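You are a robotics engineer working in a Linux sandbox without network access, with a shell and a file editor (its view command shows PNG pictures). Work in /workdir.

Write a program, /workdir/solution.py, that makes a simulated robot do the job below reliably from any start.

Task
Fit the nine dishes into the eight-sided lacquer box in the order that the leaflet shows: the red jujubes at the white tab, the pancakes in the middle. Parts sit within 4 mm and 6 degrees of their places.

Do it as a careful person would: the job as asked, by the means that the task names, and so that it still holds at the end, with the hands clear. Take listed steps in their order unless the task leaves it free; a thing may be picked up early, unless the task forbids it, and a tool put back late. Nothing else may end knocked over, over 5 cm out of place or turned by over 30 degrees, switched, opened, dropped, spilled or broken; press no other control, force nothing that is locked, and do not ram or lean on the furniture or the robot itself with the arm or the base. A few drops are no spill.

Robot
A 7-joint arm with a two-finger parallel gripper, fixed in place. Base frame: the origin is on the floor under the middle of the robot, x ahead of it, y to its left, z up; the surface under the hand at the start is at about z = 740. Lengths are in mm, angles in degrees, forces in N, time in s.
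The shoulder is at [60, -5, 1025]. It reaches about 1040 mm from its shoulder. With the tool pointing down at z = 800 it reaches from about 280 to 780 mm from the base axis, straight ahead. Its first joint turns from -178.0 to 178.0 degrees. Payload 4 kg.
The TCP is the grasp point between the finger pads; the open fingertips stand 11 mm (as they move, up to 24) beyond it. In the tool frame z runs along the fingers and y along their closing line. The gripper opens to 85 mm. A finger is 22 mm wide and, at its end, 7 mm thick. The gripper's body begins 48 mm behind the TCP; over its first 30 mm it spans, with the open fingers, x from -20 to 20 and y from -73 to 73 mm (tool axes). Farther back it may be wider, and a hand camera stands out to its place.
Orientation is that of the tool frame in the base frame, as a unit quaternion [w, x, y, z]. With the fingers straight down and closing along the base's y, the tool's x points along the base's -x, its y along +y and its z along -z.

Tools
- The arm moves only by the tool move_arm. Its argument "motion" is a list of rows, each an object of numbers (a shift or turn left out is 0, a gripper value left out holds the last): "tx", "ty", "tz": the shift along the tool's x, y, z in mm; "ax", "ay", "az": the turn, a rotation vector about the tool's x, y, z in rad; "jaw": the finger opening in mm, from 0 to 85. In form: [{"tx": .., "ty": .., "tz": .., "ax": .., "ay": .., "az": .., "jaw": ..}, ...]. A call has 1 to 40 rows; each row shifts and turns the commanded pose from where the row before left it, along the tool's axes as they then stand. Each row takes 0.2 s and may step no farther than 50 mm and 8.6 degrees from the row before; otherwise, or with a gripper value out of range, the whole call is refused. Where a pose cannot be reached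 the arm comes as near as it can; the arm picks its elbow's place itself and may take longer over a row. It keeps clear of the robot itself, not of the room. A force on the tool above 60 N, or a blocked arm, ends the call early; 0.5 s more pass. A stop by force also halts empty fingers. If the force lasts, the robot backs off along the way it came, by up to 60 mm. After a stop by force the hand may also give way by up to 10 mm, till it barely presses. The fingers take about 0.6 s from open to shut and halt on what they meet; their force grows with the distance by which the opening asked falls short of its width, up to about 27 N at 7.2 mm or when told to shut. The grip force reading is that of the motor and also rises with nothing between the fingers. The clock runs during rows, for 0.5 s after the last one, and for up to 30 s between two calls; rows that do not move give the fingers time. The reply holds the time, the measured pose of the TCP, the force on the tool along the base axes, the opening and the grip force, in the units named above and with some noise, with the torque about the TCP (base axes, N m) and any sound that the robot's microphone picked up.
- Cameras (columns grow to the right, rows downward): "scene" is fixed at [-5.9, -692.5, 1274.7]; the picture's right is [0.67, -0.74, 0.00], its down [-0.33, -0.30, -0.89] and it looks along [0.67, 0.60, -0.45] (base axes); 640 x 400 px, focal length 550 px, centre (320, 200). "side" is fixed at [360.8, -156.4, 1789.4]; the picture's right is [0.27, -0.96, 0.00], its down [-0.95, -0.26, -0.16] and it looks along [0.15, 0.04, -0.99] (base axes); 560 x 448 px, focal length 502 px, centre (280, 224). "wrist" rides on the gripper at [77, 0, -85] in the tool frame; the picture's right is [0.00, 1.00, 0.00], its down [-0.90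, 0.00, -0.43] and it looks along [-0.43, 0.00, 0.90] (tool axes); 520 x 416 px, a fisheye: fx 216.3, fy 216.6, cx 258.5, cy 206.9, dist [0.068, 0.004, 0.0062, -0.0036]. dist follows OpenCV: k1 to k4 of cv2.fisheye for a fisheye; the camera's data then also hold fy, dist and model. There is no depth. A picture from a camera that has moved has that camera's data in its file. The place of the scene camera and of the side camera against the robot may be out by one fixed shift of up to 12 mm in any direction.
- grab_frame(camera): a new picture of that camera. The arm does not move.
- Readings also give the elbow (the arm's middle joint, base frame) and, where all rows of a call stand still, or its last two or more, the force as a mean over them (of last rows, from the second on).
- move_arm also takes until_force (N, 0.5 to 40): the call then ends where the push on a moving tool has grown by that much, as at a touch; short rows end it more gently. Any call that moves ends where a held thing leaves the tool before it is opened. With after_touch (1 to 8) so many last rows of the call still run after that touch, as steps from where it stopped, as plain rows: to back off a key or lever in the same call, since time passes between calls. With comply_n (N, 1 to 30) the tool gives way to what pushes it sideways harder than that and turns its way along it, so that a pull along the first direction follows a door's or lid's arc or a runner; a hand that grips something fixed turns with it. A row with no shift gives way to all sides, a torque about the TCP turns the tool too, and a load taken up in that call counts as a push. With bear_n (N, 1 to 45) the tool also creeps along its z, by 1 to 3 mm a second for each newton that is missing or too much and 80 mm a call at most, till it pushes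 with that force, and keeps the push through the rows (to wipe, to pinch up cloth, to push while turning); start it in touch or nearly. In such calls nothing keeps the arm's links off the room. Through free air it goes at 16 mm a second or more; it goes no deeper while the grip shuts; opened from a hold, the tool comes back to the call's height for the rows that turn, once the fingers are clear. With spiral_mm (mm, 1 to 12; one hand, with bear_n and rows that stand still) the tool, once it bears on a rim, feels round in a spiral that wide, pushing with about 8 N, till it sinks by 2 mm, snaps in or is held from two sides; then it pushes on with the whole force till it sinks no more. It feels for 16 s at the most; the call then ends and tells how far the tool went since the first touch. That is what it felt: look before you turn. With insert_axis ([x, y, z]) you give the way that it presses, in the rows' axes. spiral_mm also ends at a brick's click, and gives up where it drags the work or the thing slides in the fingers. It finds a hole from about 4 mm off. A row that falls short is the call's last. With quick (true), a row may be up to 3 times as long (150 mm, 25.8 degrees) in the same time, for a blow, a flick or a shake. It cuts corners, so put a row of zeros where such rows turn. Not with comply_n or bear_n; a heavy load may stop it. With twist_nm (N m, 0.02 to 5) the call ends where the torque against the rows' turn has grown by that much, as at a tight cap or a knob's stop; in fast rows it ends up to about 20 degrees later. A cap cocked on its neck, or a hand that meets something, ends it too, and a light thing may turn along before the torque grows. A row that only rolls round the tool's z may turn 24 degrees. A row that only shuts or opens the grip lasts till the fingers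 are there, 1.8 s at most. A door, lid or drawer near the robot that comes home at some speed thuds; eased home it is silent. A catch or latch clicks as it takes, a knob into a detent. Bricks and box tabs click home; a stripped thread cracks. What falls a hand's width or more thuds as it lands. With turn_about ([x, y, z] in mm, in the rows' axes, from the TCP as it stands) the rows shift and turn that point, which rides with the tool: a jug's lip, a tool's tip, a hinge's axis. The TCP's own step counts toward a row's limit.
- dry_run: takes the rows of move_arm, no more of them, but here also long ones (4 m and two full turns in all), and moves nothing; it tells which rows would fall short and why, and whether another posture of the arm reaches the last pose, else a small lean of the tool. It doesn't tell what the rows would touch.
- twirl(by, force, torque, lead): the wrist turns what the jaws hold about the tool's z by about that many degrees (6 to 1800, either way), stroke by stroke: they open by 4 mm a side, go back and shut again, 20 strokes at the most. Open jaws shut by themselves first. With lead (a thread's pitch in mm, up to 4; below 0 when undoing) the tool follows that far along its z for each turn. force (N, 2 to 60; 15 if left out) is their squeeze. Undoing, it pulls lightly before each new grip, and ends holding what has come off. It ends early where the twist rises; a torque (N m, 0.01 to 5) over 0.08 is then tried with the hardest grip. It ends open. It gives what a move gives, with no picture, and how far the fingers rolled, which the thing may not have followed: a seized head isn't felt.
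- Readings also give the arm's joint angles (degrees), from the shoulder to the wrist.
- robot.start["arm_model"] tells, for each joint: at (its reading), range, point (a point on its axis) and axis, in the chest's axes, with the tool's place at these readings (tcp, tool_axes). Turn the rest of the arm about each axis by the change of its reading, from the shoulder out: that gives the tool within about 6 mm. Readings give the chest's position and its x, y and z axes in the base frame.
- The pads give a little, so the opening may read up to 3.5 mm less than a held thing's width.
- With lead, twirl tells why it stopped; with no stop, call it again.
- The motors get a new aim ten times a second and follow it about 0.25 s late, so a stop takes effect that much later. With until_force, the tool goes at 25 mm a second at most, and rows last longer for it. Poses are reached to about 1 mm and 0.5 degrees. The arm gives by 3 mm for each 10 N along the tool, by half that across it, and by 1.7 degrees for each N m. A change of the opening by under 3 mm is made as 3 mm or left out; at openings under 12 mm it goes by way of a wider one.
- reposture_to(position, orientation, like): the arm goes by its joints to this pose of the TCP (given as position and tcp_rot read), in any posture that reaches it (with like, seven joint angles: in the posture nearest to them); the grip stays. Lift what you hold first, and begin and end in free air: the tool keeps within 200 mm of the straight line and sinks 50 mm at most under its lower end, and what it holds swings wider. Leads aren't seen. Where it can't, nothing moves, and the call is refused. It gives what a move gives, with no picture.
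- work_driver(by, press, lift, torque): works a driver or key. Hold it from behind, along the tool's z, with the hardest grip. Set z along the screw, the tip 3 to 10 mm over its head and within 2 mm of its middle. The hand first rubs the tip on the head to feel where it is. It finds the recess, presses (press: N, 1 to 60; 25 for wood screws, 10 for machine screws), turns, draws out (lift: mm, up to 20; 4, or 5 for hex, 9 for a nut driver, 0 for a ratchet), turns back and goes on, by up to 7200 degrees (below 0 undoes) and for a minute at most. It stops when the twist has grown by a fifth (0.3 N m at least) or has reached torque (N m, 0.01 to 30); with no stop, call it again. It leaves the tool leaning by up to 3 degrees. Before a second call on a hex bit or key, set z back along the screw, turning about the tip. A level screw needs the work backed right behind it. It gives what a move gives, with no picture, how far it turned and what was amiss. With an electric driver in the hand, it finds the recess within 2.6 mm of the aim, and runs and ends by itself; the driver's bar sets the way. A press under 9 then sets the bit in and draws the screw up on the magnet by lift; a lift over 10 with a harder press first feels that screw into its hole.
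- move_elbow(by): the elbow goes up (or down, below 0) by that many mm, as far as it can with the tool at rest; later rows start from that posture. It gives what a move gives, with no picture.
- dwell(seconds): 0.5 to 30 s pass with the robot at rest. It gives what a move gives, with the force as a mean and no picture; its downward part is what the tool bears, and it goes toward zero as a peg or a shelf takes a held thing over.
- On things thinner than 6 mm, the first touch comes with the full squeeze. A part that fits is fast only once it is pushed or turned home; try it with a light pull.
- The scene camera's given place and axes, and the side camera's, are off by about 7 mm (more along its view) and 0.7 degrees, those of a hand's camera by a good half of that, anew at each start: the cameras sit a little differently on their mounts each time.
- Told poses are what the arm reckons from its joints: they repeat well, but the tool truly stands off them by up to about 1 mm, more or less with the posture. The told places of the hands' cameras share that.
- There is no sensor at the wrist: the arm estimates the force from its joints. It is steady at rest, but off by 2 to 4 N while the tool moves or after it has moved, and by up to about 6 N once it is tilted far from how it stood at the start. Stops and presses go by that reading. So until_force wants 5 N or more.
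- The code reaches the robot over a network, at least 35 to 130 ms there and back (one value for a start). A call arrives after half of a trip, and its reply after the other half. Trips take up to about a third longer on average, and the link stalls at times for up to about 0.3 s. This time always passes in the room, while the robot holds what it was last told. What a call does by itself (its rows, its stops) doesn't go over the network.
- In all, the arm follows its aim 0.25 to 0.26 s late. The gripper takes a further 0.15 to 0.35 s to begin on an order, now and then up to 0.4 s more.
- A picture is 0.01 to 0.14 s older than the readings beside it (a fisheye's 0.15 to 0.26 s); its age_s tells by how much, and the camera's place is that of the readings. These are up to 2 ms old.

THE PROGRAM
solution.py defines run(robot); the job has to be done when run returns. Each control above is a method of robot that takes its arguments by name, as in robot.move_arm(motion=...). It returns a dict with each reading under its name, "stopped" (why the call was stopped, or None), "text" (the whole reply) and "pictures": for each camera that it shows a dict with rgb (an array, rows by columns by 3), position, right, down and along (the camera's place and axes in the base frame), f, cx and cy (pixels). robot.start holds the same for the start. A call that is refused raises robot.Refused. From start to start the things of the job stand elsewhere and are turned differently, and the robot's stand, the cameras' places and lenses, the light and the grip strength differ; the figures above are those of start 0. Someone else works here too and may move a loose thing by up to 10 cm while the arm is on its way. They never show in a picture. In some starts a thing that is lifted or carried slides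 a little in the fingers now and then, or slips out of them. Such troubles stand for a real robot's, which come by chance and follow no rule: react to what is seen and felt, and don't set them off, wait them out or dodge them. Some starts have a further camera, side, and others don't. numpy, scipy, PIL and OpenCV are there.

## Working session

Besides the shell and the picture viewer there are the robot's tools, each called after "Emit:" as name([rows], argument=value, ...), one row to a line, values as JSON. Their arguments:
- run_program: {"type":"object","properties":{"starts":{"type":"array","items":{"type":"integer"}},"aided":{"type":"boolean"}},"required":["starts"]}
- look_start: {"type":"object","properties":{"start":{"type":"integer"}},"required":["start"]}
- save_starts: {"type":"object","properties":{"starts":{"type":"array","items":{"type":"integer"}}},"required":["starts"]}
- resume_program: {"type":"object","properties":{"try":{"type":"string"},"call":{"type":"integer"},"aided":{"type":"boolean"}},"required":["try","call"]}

Start 0 reads:
time_s: 0.0
position: [448.2, -101.4, 1065.8]
tcp_rot: [0.0, 0.0, 1.0, 0.0]
wrist_force: [0.0, 0.0, 0.0]
torque: [0.0, 0.0, 0.0]
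width: 85.3
grasp_force: 0.1
joint angles: [2.0, 12.8, 21.5, 88.8, -4.7, 79.3, -160.1]
elbow: [156.1, -3.0, 1434.9]
chest position: [0.0, -0.1, 1024.8]
chest axes: [[1.0, -0.0002, 0.0], [0.0002, 1.0, 0.0], [0.0, 0.0, 1.0]]
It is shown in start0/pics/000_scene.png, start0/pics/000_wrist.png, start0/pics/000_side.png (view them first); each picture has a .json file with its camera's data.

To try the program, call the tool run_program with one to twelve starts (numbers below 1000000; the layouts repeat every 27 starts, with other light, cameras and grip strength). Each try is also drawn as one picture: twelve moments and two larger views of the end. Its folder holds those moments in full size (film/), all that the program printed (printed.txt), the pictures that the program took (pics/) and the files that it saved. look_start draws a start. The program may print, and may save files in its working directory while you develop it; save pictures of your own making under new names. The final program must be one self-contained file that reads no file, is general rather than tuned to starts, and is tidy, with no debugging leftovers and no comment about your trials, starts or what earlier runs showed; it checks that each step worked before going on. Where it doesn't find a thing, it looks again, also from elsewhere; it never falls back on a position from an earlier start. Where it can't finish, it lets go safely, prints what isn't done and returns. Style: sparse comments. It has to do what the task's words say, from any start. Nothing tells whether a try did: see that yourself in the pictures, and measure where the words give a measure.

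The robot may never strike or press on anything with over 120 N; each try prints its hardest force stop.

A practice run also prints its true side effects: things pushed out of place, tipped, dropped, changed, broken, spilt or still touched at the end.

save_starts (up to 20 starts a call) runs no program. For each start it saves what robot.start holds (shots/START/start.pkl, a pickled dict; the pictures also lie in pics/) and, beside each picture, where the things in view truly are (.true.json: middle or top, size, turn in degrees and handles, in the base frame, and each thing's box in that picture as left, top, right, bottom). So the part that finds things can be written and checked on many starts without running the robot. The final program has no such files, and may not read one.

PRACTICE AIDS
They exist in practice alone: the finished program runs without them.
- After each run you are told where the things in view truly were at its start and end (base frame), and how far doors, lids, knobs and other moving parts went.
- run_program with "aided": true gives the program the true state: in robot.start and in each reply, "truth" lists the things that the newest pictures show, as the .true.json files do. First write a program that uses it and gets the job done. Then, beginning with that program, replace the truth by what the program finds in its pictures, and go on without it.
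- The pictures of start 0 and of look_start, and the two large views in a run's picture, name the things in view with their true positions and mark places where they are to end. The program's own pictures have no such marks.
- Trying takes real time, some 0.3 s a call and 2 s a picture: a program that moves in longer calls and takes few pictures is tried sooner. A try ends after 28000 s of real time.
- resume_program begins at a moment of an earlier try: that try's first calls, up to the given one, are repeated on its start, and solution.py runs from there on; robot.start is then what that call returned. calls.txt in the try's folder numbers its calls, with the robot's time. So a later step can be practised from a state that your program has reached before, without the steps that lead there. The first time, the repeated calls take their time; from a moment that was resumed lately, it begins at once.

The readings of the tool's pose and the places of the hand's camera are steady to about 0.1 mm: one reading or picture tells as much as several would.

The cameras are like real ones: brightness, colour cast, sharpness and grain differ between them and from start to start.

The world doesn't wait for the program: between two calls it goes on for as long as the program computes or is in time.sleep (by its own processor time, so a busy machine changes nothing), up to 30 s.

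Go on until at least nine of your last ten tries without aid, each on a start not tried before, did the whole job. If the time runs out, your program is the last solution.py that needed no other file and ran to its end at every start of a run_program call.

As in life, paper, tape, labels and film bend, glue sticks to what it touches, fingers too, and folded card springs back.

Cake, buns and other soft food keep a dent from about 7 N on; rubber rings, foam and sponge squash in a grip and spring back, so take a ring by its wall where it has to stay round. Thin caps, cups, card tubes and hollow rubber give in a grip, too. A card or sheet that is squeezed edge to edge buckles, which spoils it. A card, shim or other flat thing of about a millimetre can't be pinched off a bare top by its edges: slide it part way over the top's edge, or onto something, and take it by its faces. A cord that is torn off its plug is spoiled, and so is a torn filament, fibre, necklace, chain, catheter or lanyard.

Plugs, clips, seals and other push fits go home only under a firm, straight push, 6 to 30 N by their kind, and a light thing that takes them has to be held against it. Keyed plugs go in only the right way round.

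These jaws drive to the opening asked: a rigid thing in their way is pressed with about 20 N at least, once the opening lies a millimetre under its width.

```bash
cd /workdir; ls -laR . | head -50; cat start0/pics/*.json; nproc; free -g; python3 -c "import cv2, numpy, scipy; print(cv2.__version__, numpy.__version__, scipy.__version__)"; pip list 2>/dev/null
```

```text
.:
total 16
drwxr-xr-x  4 agent agent 4096 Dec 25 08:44 .
drwxr-xr-x 22 root  root  4096 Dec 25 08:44 ..
drwxr-xr-x  2 agent agent 4096 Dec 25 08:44 pics
drwxr-xr-x  3 agent agent 4096 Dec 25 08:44 start0

./pics:
total 8
drwxr-xr-x 2 agent agent 4096 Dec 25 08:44 .
drwxr-xr-x 4 agent agent 4096 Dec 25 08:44 ..

./start0:
total 12
drwxr-xr-x 3 agent agent 4096 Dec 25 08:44 .
drwxr-xr-x 4 agent agent 4096 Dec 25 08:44 ..
drwxr-xr-x 2 agent agent 4096 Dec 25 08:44 pics

./start0/pics:
total 1104
drwxr-xr-x 2 agent agent   4096 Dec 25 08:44 .
drwxr-xr-x 3 agent agent   4096 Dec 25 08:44 ..
-rw-r--r-- 1 agent agent    196 Jan  1  1970 000_scene.json
-rw-r--r-- 1 agent agent 417043 Jan  1  1970 000_scene.png
-rw-r--r-- 1 agent agent    197 Jan  1  1970 000_side.json
-rw-r--r-- 1 agent agent 387596 Jan  1  1970 000_side.png
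-rw-r--r-- 1 agent agent    263 Jan  1  1970 000_wrist.json
-rw-r--r-- 1 agent agent 299787 Jan  1  1970 000_wrist.png
{"position": [-5.9, -692.5, 1274.7], "right": [0.6673, -0.7448, 0.0], "down": [-0.3347, -0.2999, -0.8933], "along": [0.6653, 0.5962, -0.4494], "f": 549.5, "cx": 320.0, "cy": 200.0, "age_s": 0.027}{"position": [360.8, -156.4, 1789.4], "right": [0.2673, -0.9636, 0.0], "down": [-0.9513, -0.2638, -0.1596], "along": [0.1538, 0.0427, -0.9872], "f": 502.0, "cx": 280.0, "cy": 224.0, "age_s": 0.032}{"position": [371.7, -101.4, 1150.0], "right": [0.0012, 1.0, 0.0006], "down": [0.9033, -0.0014, 0.429], "along": [0.429, 0.0, -0.9033], "f": 216.3, "cx": 258.5, "cy": 206.9, "fy": 216.6, "dist": [0.068, 0.004, 0.0062, -0.0036], "model": "fisheye", "age_s": 0.237}2
               total        used        free      shared  buff/cache   available
Mem:               3           0           3           0           0           3
Swap:              0           0           0
4.12.0 2.3.5 1.16.1
```

View /workdir/start0/pics/000_scene.png

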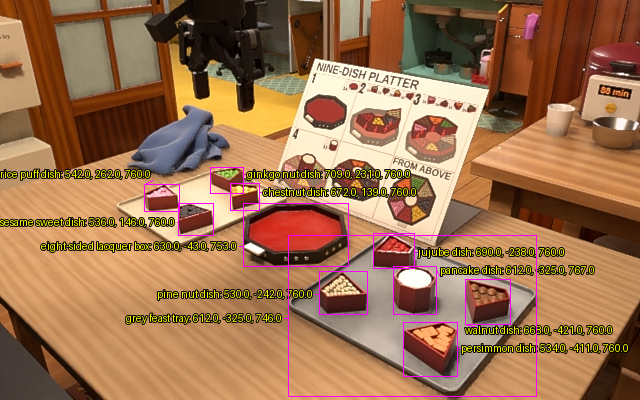

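View /workdir/start0/pics/000_wrist.png

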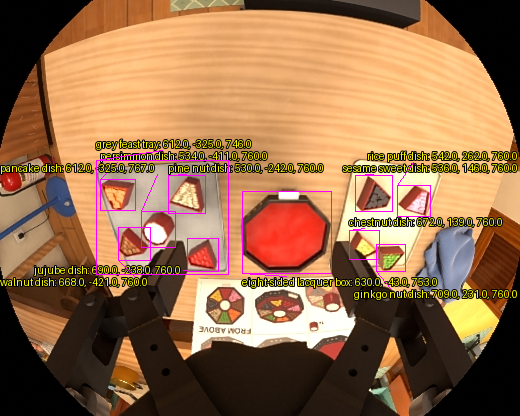

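View /workdir/start0/pics/000_side.png

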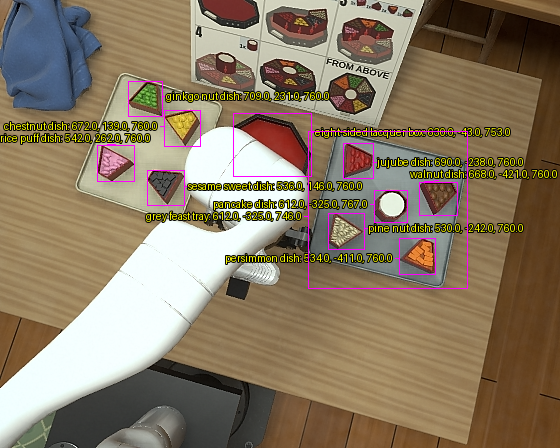

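Emit:
save_starts(starts=[0,1,2,3,4,5,6,7,8,9,10,11,12,13,14,15,16,17,18,19])

```text
shots/0: start.pkl, pics/000_scene.true.json, pics/000_wrist.true.json, pics/000_side.true.json
shots/1: start.pkl, pics/000_scene.true.json, pics/000_wrist.true.json, pics/000_side.true.json
shots/2: start.pkl, pics/000_scene.true.json, pics/000_wrist.true.json, pics/000_side.true.json
shots/3: start.pkl, pics/000_scene.true.json, pics/000_wrist.true.json, pics/000_side.true.json
shots/4: start.pkl, pics/000_scene.true.json, pics/000_wrist.true.json, pics/000_side.true.json
shots/5: start.pkl, pics/000_scene.true.json, pics/000_wrist.true.json, pics/000_side.true.json
shots/6: start.pkl, pics/000_scene.true.json, pics/000_wrist.true.json, pics/000_side.true.json
shots/7: start.pkl, pics/000_scene.true.json, pics/000_wrist.true.json, pics/000_side.true.json
shots/8: start.pkl, pics/000_scene.true.json, pics/000_wrist.true.json, pics/000_side.true.json
shots/9: start.pkl, pics/000_scene.true.json, pics/000_wrist.true.json, pics/000_side.true.json
shots/10: start.pkl, pics/000_scene.true.json, pics/000_wrist.true.json, pics/000_side.true.json
shots/11: start.pkl, pics/000_scene.true.json, pics/000_wrist.true.json, pics/000_side.true.json
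shots/12: start.pkl, pics/000_scene.true.json, pics/000_wrist.true.json, pics/000_side.true.json
shots/13: start.pkl, pics/000_scene.true.json, pics/000_wrist.true.json, pics/000_side.true.json
shots/14: start.pkl, pics/000_scene.true.json, pics/000_wrist.true.json, pics/000_side.true.json
shots/15: start.pkl, pics/000_scene.true.json, pics/000_wrist.true.json, pics/000_side.true.json
shots/16: start.pkl, pics/000_scene.true.json, pics/000_wrist.true.json, pics/000_side.true.json
shots/17: start.pkl, pics/000_scene.true.json, pics/000_wrist.true.json, pics/000_side.true.json
shots/18: start.pkl, pics/000_scene.true.json, pics/000_wrist.true.json, pics/000_side.true.json
shots/19: start.pkl, pics/000_scene.true.json, pics/000_wrist.true.json, pics/000_side.true.json
```

```bash
cd /workdir; ls -la shots/0 shots/0/pics; cat shots/0/pics/000_scene.true.json; echo; python3 -c "
import pickle
d=pickle.load(open('shots/0/start.pkl','rb'))
for k,v in d.items():
    if k=='pictures':
        for c,p in v.items():
            print(c,{kk:(vv if kk!='rgb' else vv.shape) for kk,vv in p.items()})
    else: print(k,v)
"
```

```text
shots/0:
total 2136
drwxr-xr-x  3 agent agent    4096 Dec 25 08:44 .
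drwxr-xr-x 22 agent agent    4096 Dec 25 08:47 ..
drwxr-xr-x  2 agent agent    4096 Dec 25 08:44 pics
-rw-r--r--  1 agent agent 2172749 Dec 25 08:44 start.pkl

shots/0/pics:
total 1112
drwxr-xr-x 2 agent agent   4096 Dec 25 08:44 .
drwxr-xr-x 3 agent agent   4096 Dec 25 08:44 ..
-rw-r--r-- 1 agent agent    196 Jan  1  1970 000_scene.json
-rw-r--r-- 1 agent agent 413926 Jan  1  1970 000_scene.png
-rw-r--r-- 1 agent agent   1945 Jan  1  1970 000_scene.true.json
-rw-r--r-- 1 agent agent    197 Jan  1  1970 000_side.json
-rw-r--r-- 1 agent agent 381152 Jan  1  1970 000_side.png
-rw-r--r-- 1 agent agent   1943 Jan  1  1970 000_side.true.json
-rw-r--r-- 1 agent agent    263 Jan  1  1970 000_wrist.json
-rw-r--r-- 1 agent agent 301180 Jan  1  1970 000_wrist.png
-rw-r--r-- 1 agent agent   1944 Jan  1  1970 000_wrist.true.json
{"time_s": 0.0, "things": [{"name": "eight-sided lacquer box", "centre": [630.0, -43.0, 753.0], "size": [191.0, 207.0, 26.0], "yaw": -90.0, "tilt": 0, "foot_top_z": [740.0, 766.0], "box": [243, 203, 348, 266]}, {"name": "jujube dish", "centre": [690.0, -238.0, 760.0], "size": [71.0, 56.0, 32.0], "yaw": -169.0, "tilt": 0, "foot_top_z": [744.0, 776.0], "box": [373, 233, 414, 268]}, {"name": "chestnut dish", "centre": [672.0, 139.0, 760.0], "size": [71.0, 56.0, 32.0], "yaw": -128.0, "tilt": 0, "foot_top_z": [744.0, 776.0], "box": [230, 183, 259, 210]}, {"name": "sesame sweet dish", "centre": [536.0, 146.0, 760.0], "size": [71.0, 56.0, 32.0], "yaw": -13.0, "tilt": 0, "foot_top_z": [744.0, 776.0], "box": [178, 203, 213, 235]}, {"name": "pine nut dish", "centre": [530.0, -242.0, 760.0], "size": [71.0, 56.0, 32.0], "yaw": 71.0, "tilt": 0, "foot_top_z": [744.0, 776.0], "box": [319, 271, 367, 314]}, {"name": "ginkgo nut dish", "centre": [709.0, 231.0, 760.0], "size":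 [71.0, 56.0, 32.0], "yaw": -92.0, "tilt": 0, "foot_top_z": [744.0, 776.0], "box": [210, 167, 243, 193]}, {"name": "persimmon dish", "centre": [534.0, -411.0, 760.0], "size": [71.0, 56.0, 32.0], "yaw": -99.0, "tilt": 0, "foot_top_z": [744.0, 776.0], "box": [403, 322, 457, 376]}, {"name": "walnut dish", "centre": [668.0, -421.0, 760.0], "size": [71.0, 56.0, 32.0], "yaw": -142.0, "tilt": 0, "foot_top_z": [744.0, 776.0], "box": [465, 279, 510, 324]}, {"name": "rice puff dish", "centre": [542.0, 262.0, 760.0], "size": [71.0, 56.0, 32.0], "yaw": 77.0, "tilt": 0, "foot_top_z": [744.0, 776.0], "box": [144, 184, 179, 211]}, {"name": "pancake dish", "centre": [612.0, -325.0, 767.0], "size": [59.0, 59.0, 46.0], "yaw": -79.0, "tilt": 0, "foot_top_z": [744.0, 790.0], "box": [393, 266, 436, 314]}, {"name": "grey feast tray", "centre": [612.0, -325.0, 746.0], "size": [290.0, 280.0, 13.0], "yaw": -89.0, "tilt": 0, "foot_top_z": [740.0, 753.0], "box": [288, 235, 536, 396]}]}
stopped None
text time_s: 0.0
position: [448.2, -101.4, 1065.8]
tcp_rot: [0.0, 0.0, 1.0, 0.0]
wrist_force: [0.0, 0.0, 0.0]
torque: [0.0, 0.0, 0.0]
width: 85.3
grasp_force: 0.1
joint angles: [2.0, 12.8, 21.5, 88.8, -4.7, 79.3, -160.1]
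elbow: [156.1, -3.0, 1434.9]
chest position: [0.0, -0.1, 1024.8]
chest axes: [[1.0, -0.0002, 0.0], [0.0002, 1.0, 0.0], [0.0, 0.0, 1.0]]
time_s 0.0
position [448.2, -101.4, 1065.8]
tcp_rot [0.0, 0.0, 1.0, 0.0]
wrist_force [0.0, 0.0, 0.0]
torque [0.0, 0.0, 0.0]
width 85.3
grasp_force 0.1
joint angles [2.0, 12.8, 21.5, 88.8, -4.7, 79.3, -160.1]
elbow [156.1, -3.0, 1434.9]
chest position [0.0, -0.1, 1024.8]
chest axes [[1.0, -0.0002, 0.0], [0.0002, 1.0, 0.0], [0.0, 0.0, 1.0]]
scene {'position': array([  -5.9, -692.5, 1274.7]), 'right': array([ 0.6673, -0.7448,  0.    ]), 'down': array([-0.3347, -0.2999, -0.8933]), 'along': array([ 0.6653,  0.5962, -0.4494]), 'f': 549.5, 'cx': 320.0, 'cy': 200.0, 'age_s': 0.027, 'rgb': (400, 640, 3)}
wrist {'position': array([ 371.7, -101.4, 1150. ]), 'right': array([1.2e-03, 1.0e+00, 6.0e-04]), 'down': array([ 0.9033, -0.0014,  0.429 ]), 'along': array([ 0.429 ,  0.    , -0.9033]), 'f': 216.3, 'cx': 258.5, 'cy': 206.9, 'fy': 216.6, 'dist': array([ 0.068 ,  0.004 ,  0.0062, -0.0036]), 'model': 'fisheye', 'age_s': 0.237, 'rgb': (416, 520, 3)}
side {'position': array([ 360.8, -156.4, 1789.4]), 'right': array([ 0.2673, -0.9636,  0.    ]), 'down': array([-0.9513, -0.2638, -0.1596]), 'along': array([ 0.1538,  0.0427, -0.9872]), 'f': 502.0, 'cx': 280.0, 'cy': 224.0, 'age_s': 0.032, 'rgb': (448, 560, 3)}
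arm_model {'at': [1.99, 12.83, 21.48, 88.82, -4.73, 79.29, -160.1], 'range': [[-175.0, 175.0], [-126.0, 126.0], [-175.0, 175.0], [2.0, 145.0], [-175.0, 175.0], [-117.0, 117.0], [-175.0, 175.0]], 'point': [[60.0, 0.0, -128.4], [60.2, -5.4, 0.0], [107.1, -10.1, 205.1], [155.8, -2.5, 409.7], [350.5, -66.1, 370.4], [448.4, -101.3, 350.6], [448.3, -101.2, 183.2]], 'axis': [[0.0, 0.0, 1.0], [-0.0348, 0.9994, 0.0], [-0.2219, -0.0077, -0.975], [0.3244, 0.9424, -0.0813], [-0.9239, 0.3341, 0.1865], [0.34, 0.9404, -0.0004], [0.0007, 0.0001, 1.0]], 'slides': [False, False, False, False, False, False, False], 'tcp': [448.2, -101.2, 41.1], 'tool_axes': [[-1.0, -0.0004, 0.0007], [-0.0004, 1.0, -0.0001], [-0.0007, -0.0001, -1.0]]}
```

Emit:
save_starts(starts=[20,21,22,23,24,25,26,27,28,29,30,31,32,33,34,35,36,37,38,39])

```text
shots/20: start.pkl, pics/000_scene.true.json, pics/000_wrist.true.json, pics/000_side.true.json
shots/21: start.pkl, pics/000_scene.true.json, pics/000_wrist.true.json, pics/000_side.true.json
shots/22: start.pkl, pics/000_scene.true.json, pics/000_wrist.true.json, pics/000_side.true.json
shots/23: start.pkl, pics/000_scene.true.json, pics/000_wrist.true.json, pics/000_side.true.json
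shots/24: start.pkl, pics/000_scene.true.json, pics/000_wrist.true.json, pics/000_side.true.json
shots/25: start.pkl, pics/000_scene.true.json, pics/000_wrist.true.json, pics/000_side.true.json
shots/26: start.pkl, pics/000_scene.true.json, pics/000_wrist.true.json, pics/000_side.true.json
shots/27: start.pkl, pics/000_scene.true.json, pics/000_wrist.true.json, pics/000_side.true.json
shots/28: start.pkl, pics/000_scene.true.json, pics/000_wrist.true.json, pics/000_side.true.json
shots/29: start.pkl, pics/000_scene.true.json, pics/000_wrist.true.json, pics/000_side.true.json
shots/30: start.pkl, pics/000_scene.true.json, pics/000_wrist.true.json, pics/000_side.true.json
shots/31: start.pkl, pics/000_scene.true.json, pics/000_wrist.true.json, pics/000_side.true.json
shots/32: start.pkl, pics/000_scene.true.json, pics/000_wrist.true.json, pics/000_side.true.json
shots/33: start.pkl, pics/000_scene.true.json, pics/000_wrist.true.json, pics/000_side.true.json
shots/34: start.pkl, pics/000_scene.true.json, pics/000_wrist.true.json, pics/000_side.true.json
shots/35: start.pkl, pics/000_scene.true.json, pics/000_wrist.true.json, pics/000_side.true.json
shots/36: start.pkl, pics/000_scene.true.json, pics/000_wrist.true.json, pics/000_side.true.json
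shots/37: start.pkl, pics/000_scene.true.json, pics/000_wrist.true.json, pics/000_side.true.json
shots/38: start.pkl, pics/000_scene.true.json, pics/000_wrist.true.json, pics/000_side.true.json
shots/39: start.pkl, pics/000_scene.true.json, pics/000_wrist.true.json, pics/000_side.true.json
```

```bash
cd /workdir; mkdir -p v; cat > mont.py <<'E'
import cv2, numpy as np, sys
def mont(files, cols, out, scale=1.0, labels=None):
    ims=[cv2.imread(f) if isinstance(f,str) else f for f in files]
    ims=[cv2.resize(i,None,fx=scale,fy=scale,interpolation=cv2.INTER_AREA if scale<1 else cv2.INTER_CUBIC) for i in ims]
    h=max(i.shape[0] for i in ims); w=max(i.shape[1] for i in ims)
    rows=(len(ims)+cols-1)//cols
    M=np.zeros((rows*h,cols*w,3),np.uint8)
    for k,i in enumerate(ims):
        r,c=divmod(k,cols); M[r*h:r*h+i.shape[0],c*w:c*w+i.shape[1]]=i
        if labels: cv2.putText(M,str(labels[k]),(c*w+4,r*h+18),cv2.FONT_HERSHEY_SIMPLEX,0.6,(0,255,0),2)
    cv2.imwrite(out,M)
E
python3 -c "
from mont import mont
mont([f'shots/{i}/pics/000_scene.png' for i in range(9)],3,'v/a.png',1,list(range(9)))
mont([f'shots/{i}/pics/000_wrist.png' for i in range(12)],4,'v/b.png',1,list(range(12)))
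"
python3 - <<'E'
import json,pickle
for i in range(40):
    d=pickle.load(open(f'shots/{i}/start.pkl','rb'))
    T={}
    for c in d['pictures']:
        for t in json.load(open(f'shots/{i}/pics/000_{c}.true.json'))['things']: T[t['name']]=t
    b=T['eight-sided lacquer box']
    print(i,d['position'],d['chest position'],list(d['pictures']),len(T),b['centre'],b['size'],b['yaw'],T['jujube dish']['size'],T['pancake dish']['size'],[ (n,T[n]['centre'],T[n]['size']) for n in T if 'dish' not in n and 'box' not in n])
E
```

```text
0 [448.2, -101.4, 1065.8] [0.0, -0.1, 1024.8] ['scene', 'wrist', 'side'] 11 [630.0, -43.0, 753.0] [191.0, 207.0, 26.0] -90.0 [71.0, 56.0, 32.0] [59.0, 59.0, 46.0] [('grey feast tray', [612.0, -325.0, 746.0], [290.0, 280.0, 13.0])]
1 [444.1, -120.0, 1058.3] [0.2, -0.0, 1025.0] ['scene', 'wrist', 'side'] 11 [626.0, 118.0, 753.0] [191.0, 207.0, 26.0] -89.0 [71.0, 56.0, 32.0] [59.0, 59.0, 46.0] [('grey feast tray', [586.0, -156.0, 746.0], [290.0, 280.0, 13.0])]
2 [491.9, -230.6, 1034.8] [-0.1, -0.1, 1024.6] ['scene', 'wrist', 'side'] 11 [448.0, -510.0, 753.0] [191.0, 207.0, 26.0] -140.0 [71.0, 56.0, 32.0] [59.0, 59.0, 46.0] [('cream feast tray', [612.0, -321.0, 746.0], [240.0, 280.0, 13.0])]
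3 [450.7, 155.9, 1049.0] [-0.0, 0.2, 1024.8] ['scene', 'wrist', 'side'] 11 [629.0, 113.0, 753.0] [191.0, 207.0, 26.0] -88.0 [71.0, 56.0, 32.0] [59.0, 59.0, 46.0] [('cream feast tray', [600.0, 355.0, 746.0], [240.0, 280.0, 13.0])]
4 [487.4, -240.1, 1003.1] [0.0, 0.1, 1024.9] ['scene', 'wrist', 'side'] 11 [518.0, -441.0, 753.0] [191.0, 207.0, 26.0] -143.0 [71.0, 56.0, 32.0] [59.0, 59.0, 46.0] [('cream feast tray', [675.0, -244.0, 746.0], [240.0, 280.0, 13.0])]
5 [468.2, -275.7, 1068.6] [-0.3, 0.2, 1024.8] ['scene', 'wrist', 'side'] 11 [467.0, -472.0, 753.0] [191.0, 207.0, 26.0] -135.0 [71.0, 56.0, 32.0] [59.0, 59.0, 46.0] [('cream feast tray', [640.0, -279.0, 746.0], [240.0, 280.0, 13.0])]
6 [484.1, 247.1, 1017.9] [0.1, -0.1, 1024.8] ['scene', 'wrist', 'side'] 12 [644.0, 49.0, 753.0] [191.0, 207.0, 26.0] -95.0 [71.0, 56.0, 32.0] [59.0, 59.0, 46.0] [('cream feast tray', [600.0, 305.0, 746.0], [240.0, 280.0, 13.0]), ('platter leaflet', [868.0, 100.0, 873.0], [420.0, 193.0, 265.0])]
7 [499.3, -214.1, 1055.7] [-0.0, 0.2, 1024.8] ['scene', 'wrist', 'side'] 11 [517.0, -413.0, 753.0] [191.0, 207.0, 26.0] -135.0 [71.0, 56.0, 32.0] [59.0, 59.0, 46.0] [('cream feast tray', [675.0, -244.0, 746.0], [240.0, 280.0, 13.0])]
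8 [537.8, -76.7, 1024.9] [-0.0, 0.0, 1024.8] ['scene', 'wrist', 'side'] 12 [630.0, 26.0, 753.0] [191.0, 207.0, 26.0] -92.0 [71.0, 56.0, 32.0] [59.0, 59.0, 46.0] [('grey feast tray', [584.0, -248.0, 746.0], [290.0, 280.0, 13.0]), ('platter leaflet', [873.0, 119.0, 873.0], [420.0, 193.0, 265.0])]
9 [464.9, 281.5, 1046.3] [0.0, 0.0, 1024.8] ['scene', 'wrist', 'side'] 11 [596.0, 73.0, 753.0] [191.0, 207.0, 26.0] -90.0 [71.0, 56.0, 32.0] [59.0, 59.0, 46.0] [('cream feast tray', [600.0, 305.0, 746.0], [240.0, 280.0, 13.0])]
10 [470.9, -271.5, 1004.5] [0.1, 0.0, 1024.8] ['scene', 'wrist', 'side'] 11 [611.0, 7.0, 753.0] [191.0, 207.0, 26.0] -91.0 [71.0, 56.0, 32.0] [59.0, 59.0, 46.0] [('grey feast tray', [592.0, -265.0, 746.0], [290.0, 280.0, 13.0])]
11 [450.9, -232.0, 1065.0] [-0.2, 0.0, 1024.9] ['scene', 'wrist', 'side'] 11 [603.0, 57.0, 753.0] [191.0, 207.0, 26.0] -81.0 [71.0, 56.0, 32.0] [59.0, 59.0, 46.0] [('grey feast tray', [611.0, -236.0, 746.0], [290.0, 280.0, 13.0])]
12 [472.6, 242.9, 1055.2] [0.0, -0.2, 1024.8] ['scene', 'wrist', 'side'] 11 [603.0, 95.0, 753.0] [191.0, 207.0, 26.0] -94.0 [71.0, 56.0, 32.0] [59.0, 59.0, 46.0] [('cream feast tray', [600.0, 355.0, 746.0], [240.0, 280.0, 13.0])]
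13 [36.5, -374.3, 1067.1] [0.0, 0.1, 1024.9] ['scene', 'wrist', 'side'] 10 [523.0, -438.0, 753.0] [191.0, 207.0, 26.0] -137.0 [71.0, 56.0, 32.0] [59.0, 59.0, 46.0] []
14 [127.6, -441.8, 996.1] [0.1, 0.1, 1025.0] ['scene', 'wrist', 'side'] 11 [405.0, -470.0, 753.0] [191.0, 207.0, 26.0] -132.0 [71.0, 56.0, 32.0] [59.0, 59.0, 46.0] [('grey feast tray', [215.0, -675.0, 746.0], [290.0, 280.0, 13.0])]
15 [529.1, -123.6, 979.9] [-0.0, -0.1, 1024.9] ['scene', 'wrist', 'side'] 11 [539.0, -383.0, 753.0] [191.0, 207.0, 26.0] -133.0 [71.0, 56.0, 32.0] [59.0, 59.0, 46.0] [('cream feast tray', [711.0, -208.0, 746.0], [240.0, 280.0, 13.0])]
16 [465.5, -235.1, 1010.2] [0.0, 0.0, 1024.8] ['scene', 'wrist', 'side'] 11 [631.0, 39.0, 753.0] [191.0, 207.0, 26.0] -96.0 [71.0, 56.0, 32.0] [59.0, 59.0, 46.0] [('grey feast tray', [607.0, -239.0, 746.0], [290.0, 280.0, 13.0])]
17 [366.6, 277.8, 1040.7] [0.1, 0.0, 1024.8] ['scene', 'wrist', 'side'] 11 [569.0, 56.0, 753.0] [191.0, 207.0, 26.0] -98.0 [71.0, 56.0, 32.0] [59.0, 59.0, 46.0] [('cream feast tray', [600.0, 305.0, 746.0], [240.0, 280.0, 13.0])]
18 [451.6, -302.6, 1057.5] [0.1, -0.0, 1024.7] ['scene', 'wrist', 'side'] 11 [594.0, 95.0, 753.0] [191.0, 207.0, 26.0] -92.0 [71.0, 56.0, 32.0] [59.0, 59.0, 46.0] [('grey feast tray', [587.0, -172.0, 746.0], [290.0, 280.0, 13.0])]
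19 [442.5, -80.0, 1074.0] [0.0, -0.0, 1024.8] ['scene', 'wrist', 'side'] 11 [602.0, 10.0, 753.0] [191.0, 207.0, 26.0] -89.0 [71.0, 56.0, 32.0] [59.0, 59.0, 46.0] [('grey feast tray', [597.0, -274.0, 746.0], [290.0, 280.0, 13.0])]
20 [449.3, 95.6, 1089.3] [0.1, 0.0, 1024.9] ['scene', 'wrist', 'side'] 11 [595.0, 57.0, 753.0] [191.0, 207.0, 26.0] -92.0 [71.0, 56.0, 32.0] [59.0, 59.0, 46.0] [('cream feast tray', [600.0, 305.0, 746.0], [240.0, 280.0, 13.0])]
21 [419.9, 187.9, 1029.6] [-0.0, -0.0, 1024.9] ['scene', 'wrist', 'side'] 11 [626.0, 47.0, 753.0] [191.0, 207.0, 26.0] 89.0 [71.0, 56.0, 32.0] [59.0, 59.0, 46.0] [('cream feast tray', [600.0, 305.0, 746.0], [240.0, 280.0, 13.0])]
22 [365.6, -279.0, 1003.8] [-0.2, -0.2, 1024.9] ['scene', 'wrist', 'side'] 11 [630.0, 65.0, 753.0] [191.0, 207.0, 26.0] -90.0 [71.0, 56.0, 32.0] [59.0, 59.0, 46.0] [('grey feast tray', [615.0, -208.0, 746.0], [290.0, 280.0, 13.0])]
23 [359.9, -271.2, 1008.7] [-0.1, -0.1, 1024.7] ['scene', 'wrist', 'side'] 11 [421.0, -495.0, 753.0] [191.0, 207.0, 26.0] -136.0 [71.0, 56.0, 32.0] [59.0, 59.0, 46.0] [('cream feast tray', [605.0, -315.0, 746.0], [240.0, 280.0, 13.0])]
24 [453.5, 79.4, 1077.4] [0.0, 0.2, 1024.8] ['scene', 'wrist', 'side'] 11 [639.0, 8.0, 753.0] [191.0, 207.0, 26.0] -98.0 [71.0, 56.0, 32.0] [59.0, 59.0, 46.0] [('cream feast tray', [600.0, 255.0, 746.0], [240.0, 280.0, 13.0])]
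25 [480.2, 254.3, 1001.0] [0.0, 0.2, 1024.9] ['scene', 'wrist', 'side'] 11 [602.0, -1.0, 753.0] [191.0, 207.0, 26.0] -97.0 [71.0, 56.0, 32.0] [59.0, 59.0, 46.0] [('cream feast tray', [600.0, 255.0, 746.0], [240.0, 280.0, 13.0])]
26 [365.8, 279.2, 1042.2] [0.1, -0.1, 1024.6] ['scene', 'wrist', 'side'] 11 [611.0, -10.0, 753.0] [191.0, 207.0, 26.0] -94.0 [71.0, 56.0, 32.0] [59.0, 59.0, 46.0] [('cream feast tray', [603.0, 253.0, 746.0], [240.0, 280.0, 13.0])]
27 [496.2, -71.5, 1008.3] [0.1, -0.1, 1024.9] ['scene', 'wrist', 'side'] 13 [630.0, -43.0, 753.0] [191.0, 207.0, 26.0] -90.0 [71.0, 56.0, 32.0] [59.0, 59.0, 46.0] [('grey feast tray', [612.0, -325.0, 746.0], [290.0, 280.0, 13.0]), ('cream feast tray', [607.0, 200.0, 746.0], [240.0, 280.0, 13.0]), ('platter leaflet', [872.0, -50.0, 873.0], [420.0, 193.0, 265.0])]
28 [443.9, 275.3, 1067.9] [-0.1, 0.1, 1024.7] ['scene', 'wrist', 'side'] 11 [626.0, 117.0, 753.0] [191.0, 207.0, 26.0] -89.0 [71.0, 56.0, 32.0] [59.0, 59.0, 46.0] [('cream feast tray', [600.0, 355.0, 746.0], [240.0, 280.0, 13.0])]
29 [427.4, -34.6, 1076.5] [-0.0, 0.1, 1025.0] ['scene', 'wrist', 'side'] 10 [448.0, -510.0, 753.0] [191.0, 207.0, 26.0] -140.0 [71.0, 56.0, 32.0] [59.0, 59.0, 46.0] []
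30 [318.0, 273.3, 1087.3] [0.1, 0.2, 1024.9] ['scene', 'wrist', 'side'] 10 [629.0, 113.0, 753.0] [191.0, 207.0, 26.0] -88.0 [71.0, 56.0, 32.0] [59.0, 59.0, 46.0] []
31 [230.9, -398.0, 1087.4] [0.0, -0.1, 1024.9] ['scene', 'wrist', 'side'] 11 [518.0, -441.0, 753.0] [191.0, 207.0, 26.0] -143.0 [71.0, 56.0, 32.0] [59.0, 59.0, 46.0] [('grey feast tray', [275.0, -628.0, 746.0], [290.0, 280.0, 13.0])]
32 [477.5, -259.6, 1060.3] [-0.1, 0.0, 1024.7] ['scene', 'wrist', 'side'] 11 [467.0, -472.0, 753.0] [191.0, 207.0, 26.0] -135.0 [71.0, 56.0, 32.0] [59.0, 59.0, 46.0] [('cream feast tray', [640.0, -279.0, 746.0], [240.0, 280.0, 13.0])]
33 [409.3, -280.2, 1022.2] [0.1, -0.1, 1024.7] ['scene', 'wrist', 'side'] 11 [644.0, 49.0, 753.0] [191.0, 207.0, 26.0] -95.0 [71.0, 56.0, 32.0] [59.0, 59.0, 46.0] [('grey feast tray', [585.0, -242.0, 746.0], [290.0, 280.0, 13.0])]
34 [294.6, -352.9, 1060.8] [-0.1, 0.0, 1024.6] ['scene', 'wrist', 'side'] 11 [517.0, -413.0, 753.0] [191.0, 207.0, 26.0] -135.0 [71.0, 56.0, 32.0] [59.0, 59.0, 46.0] [('grey feast tray', [305.0, -610.0, 746.0], [290.0, 280.0, 13.0])]
35 [486.8, 241.3, 1025.6] [-0.0, -0.1, 1025.0] ['scene', 'wrist', 'side'] 12 [630.0, 26.0, 753.0] [191.0, 207.0, 26.0] -92.0 [71.0, 56.0, 32.0] [59.0, 59.0, 46.0] [('cream feast tray', [610.0, 303.0, 746.0], [240.0, 280.0, 13.0]), ('platter leaflet', [873.0, 119.0, 873.0], [420.0, 193.0, 265.0])]
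36 [419.9, -187.2, 1080.8] [-0.0, 0.0, 1024.8] ['scene', 'wrist', 'side'] 11 [596.0, 73.0, 753.0] [191.0, 207.0, 26.0] -90.0 [71.0, 56.0, 32.0] [59.0, 59.0, 46.0] [('grey feast tray', [578.0, -207.0, 746.0], [290.0, 280.0, 13.0])]
37 [446.0, -112.8, 1061.8] [0.0, 0.1, 1024.6] ['scene', 'wrist', 'side'] 11 [611.0, 6.0, 753.0] [191.0, 207.0, 26.0] -91.0 [71.0, 56.0, 32.0] [59.0, 59.0, 46.0] [('grey feast tray', [592.0, -265.0, 746.0], [290.0, 280.0, 13.0])]
38 [543.1, 21.0, 984.6] [0.1, 0.0, 1024.9] ['scene', 'wrist', 'side'] 13 [603.0, 57.0, 753.0] [191.0, 207.0, 26.0] -81.0 [71.0, 56.0, 32.0] [59.0, 59.0, 46.0] [('grey feast tray', [611.0, -236.0, 746.0], [290.0, 280.0, 13.0]), ('platter leaflet', [870.0, 60.0, 873.0], [420.0, 193.0, 265.0]), ('cream feast tray', [602.0, 311.0, 746.0], [240.0, 280.0, 13.0])]
39 [408.9, 119.8, 1010.7] [0.1, -0.1, 1024.8] ['scene', 'wrist', 'side'] 12 [603.0, 95.0, 753.0] [191.0, 207.0, 26.0] -94.0 [71.0, 56.0, 32.0] [59.0, 59.0, 46.0] [('cream feast tray', [600.0, 355.0, 746.0], [240.0, 280.0, 13.0]), ('grey feast tray', [575.0, -187.0, 746.0], [290.0, 280.0, 13.0])]
```

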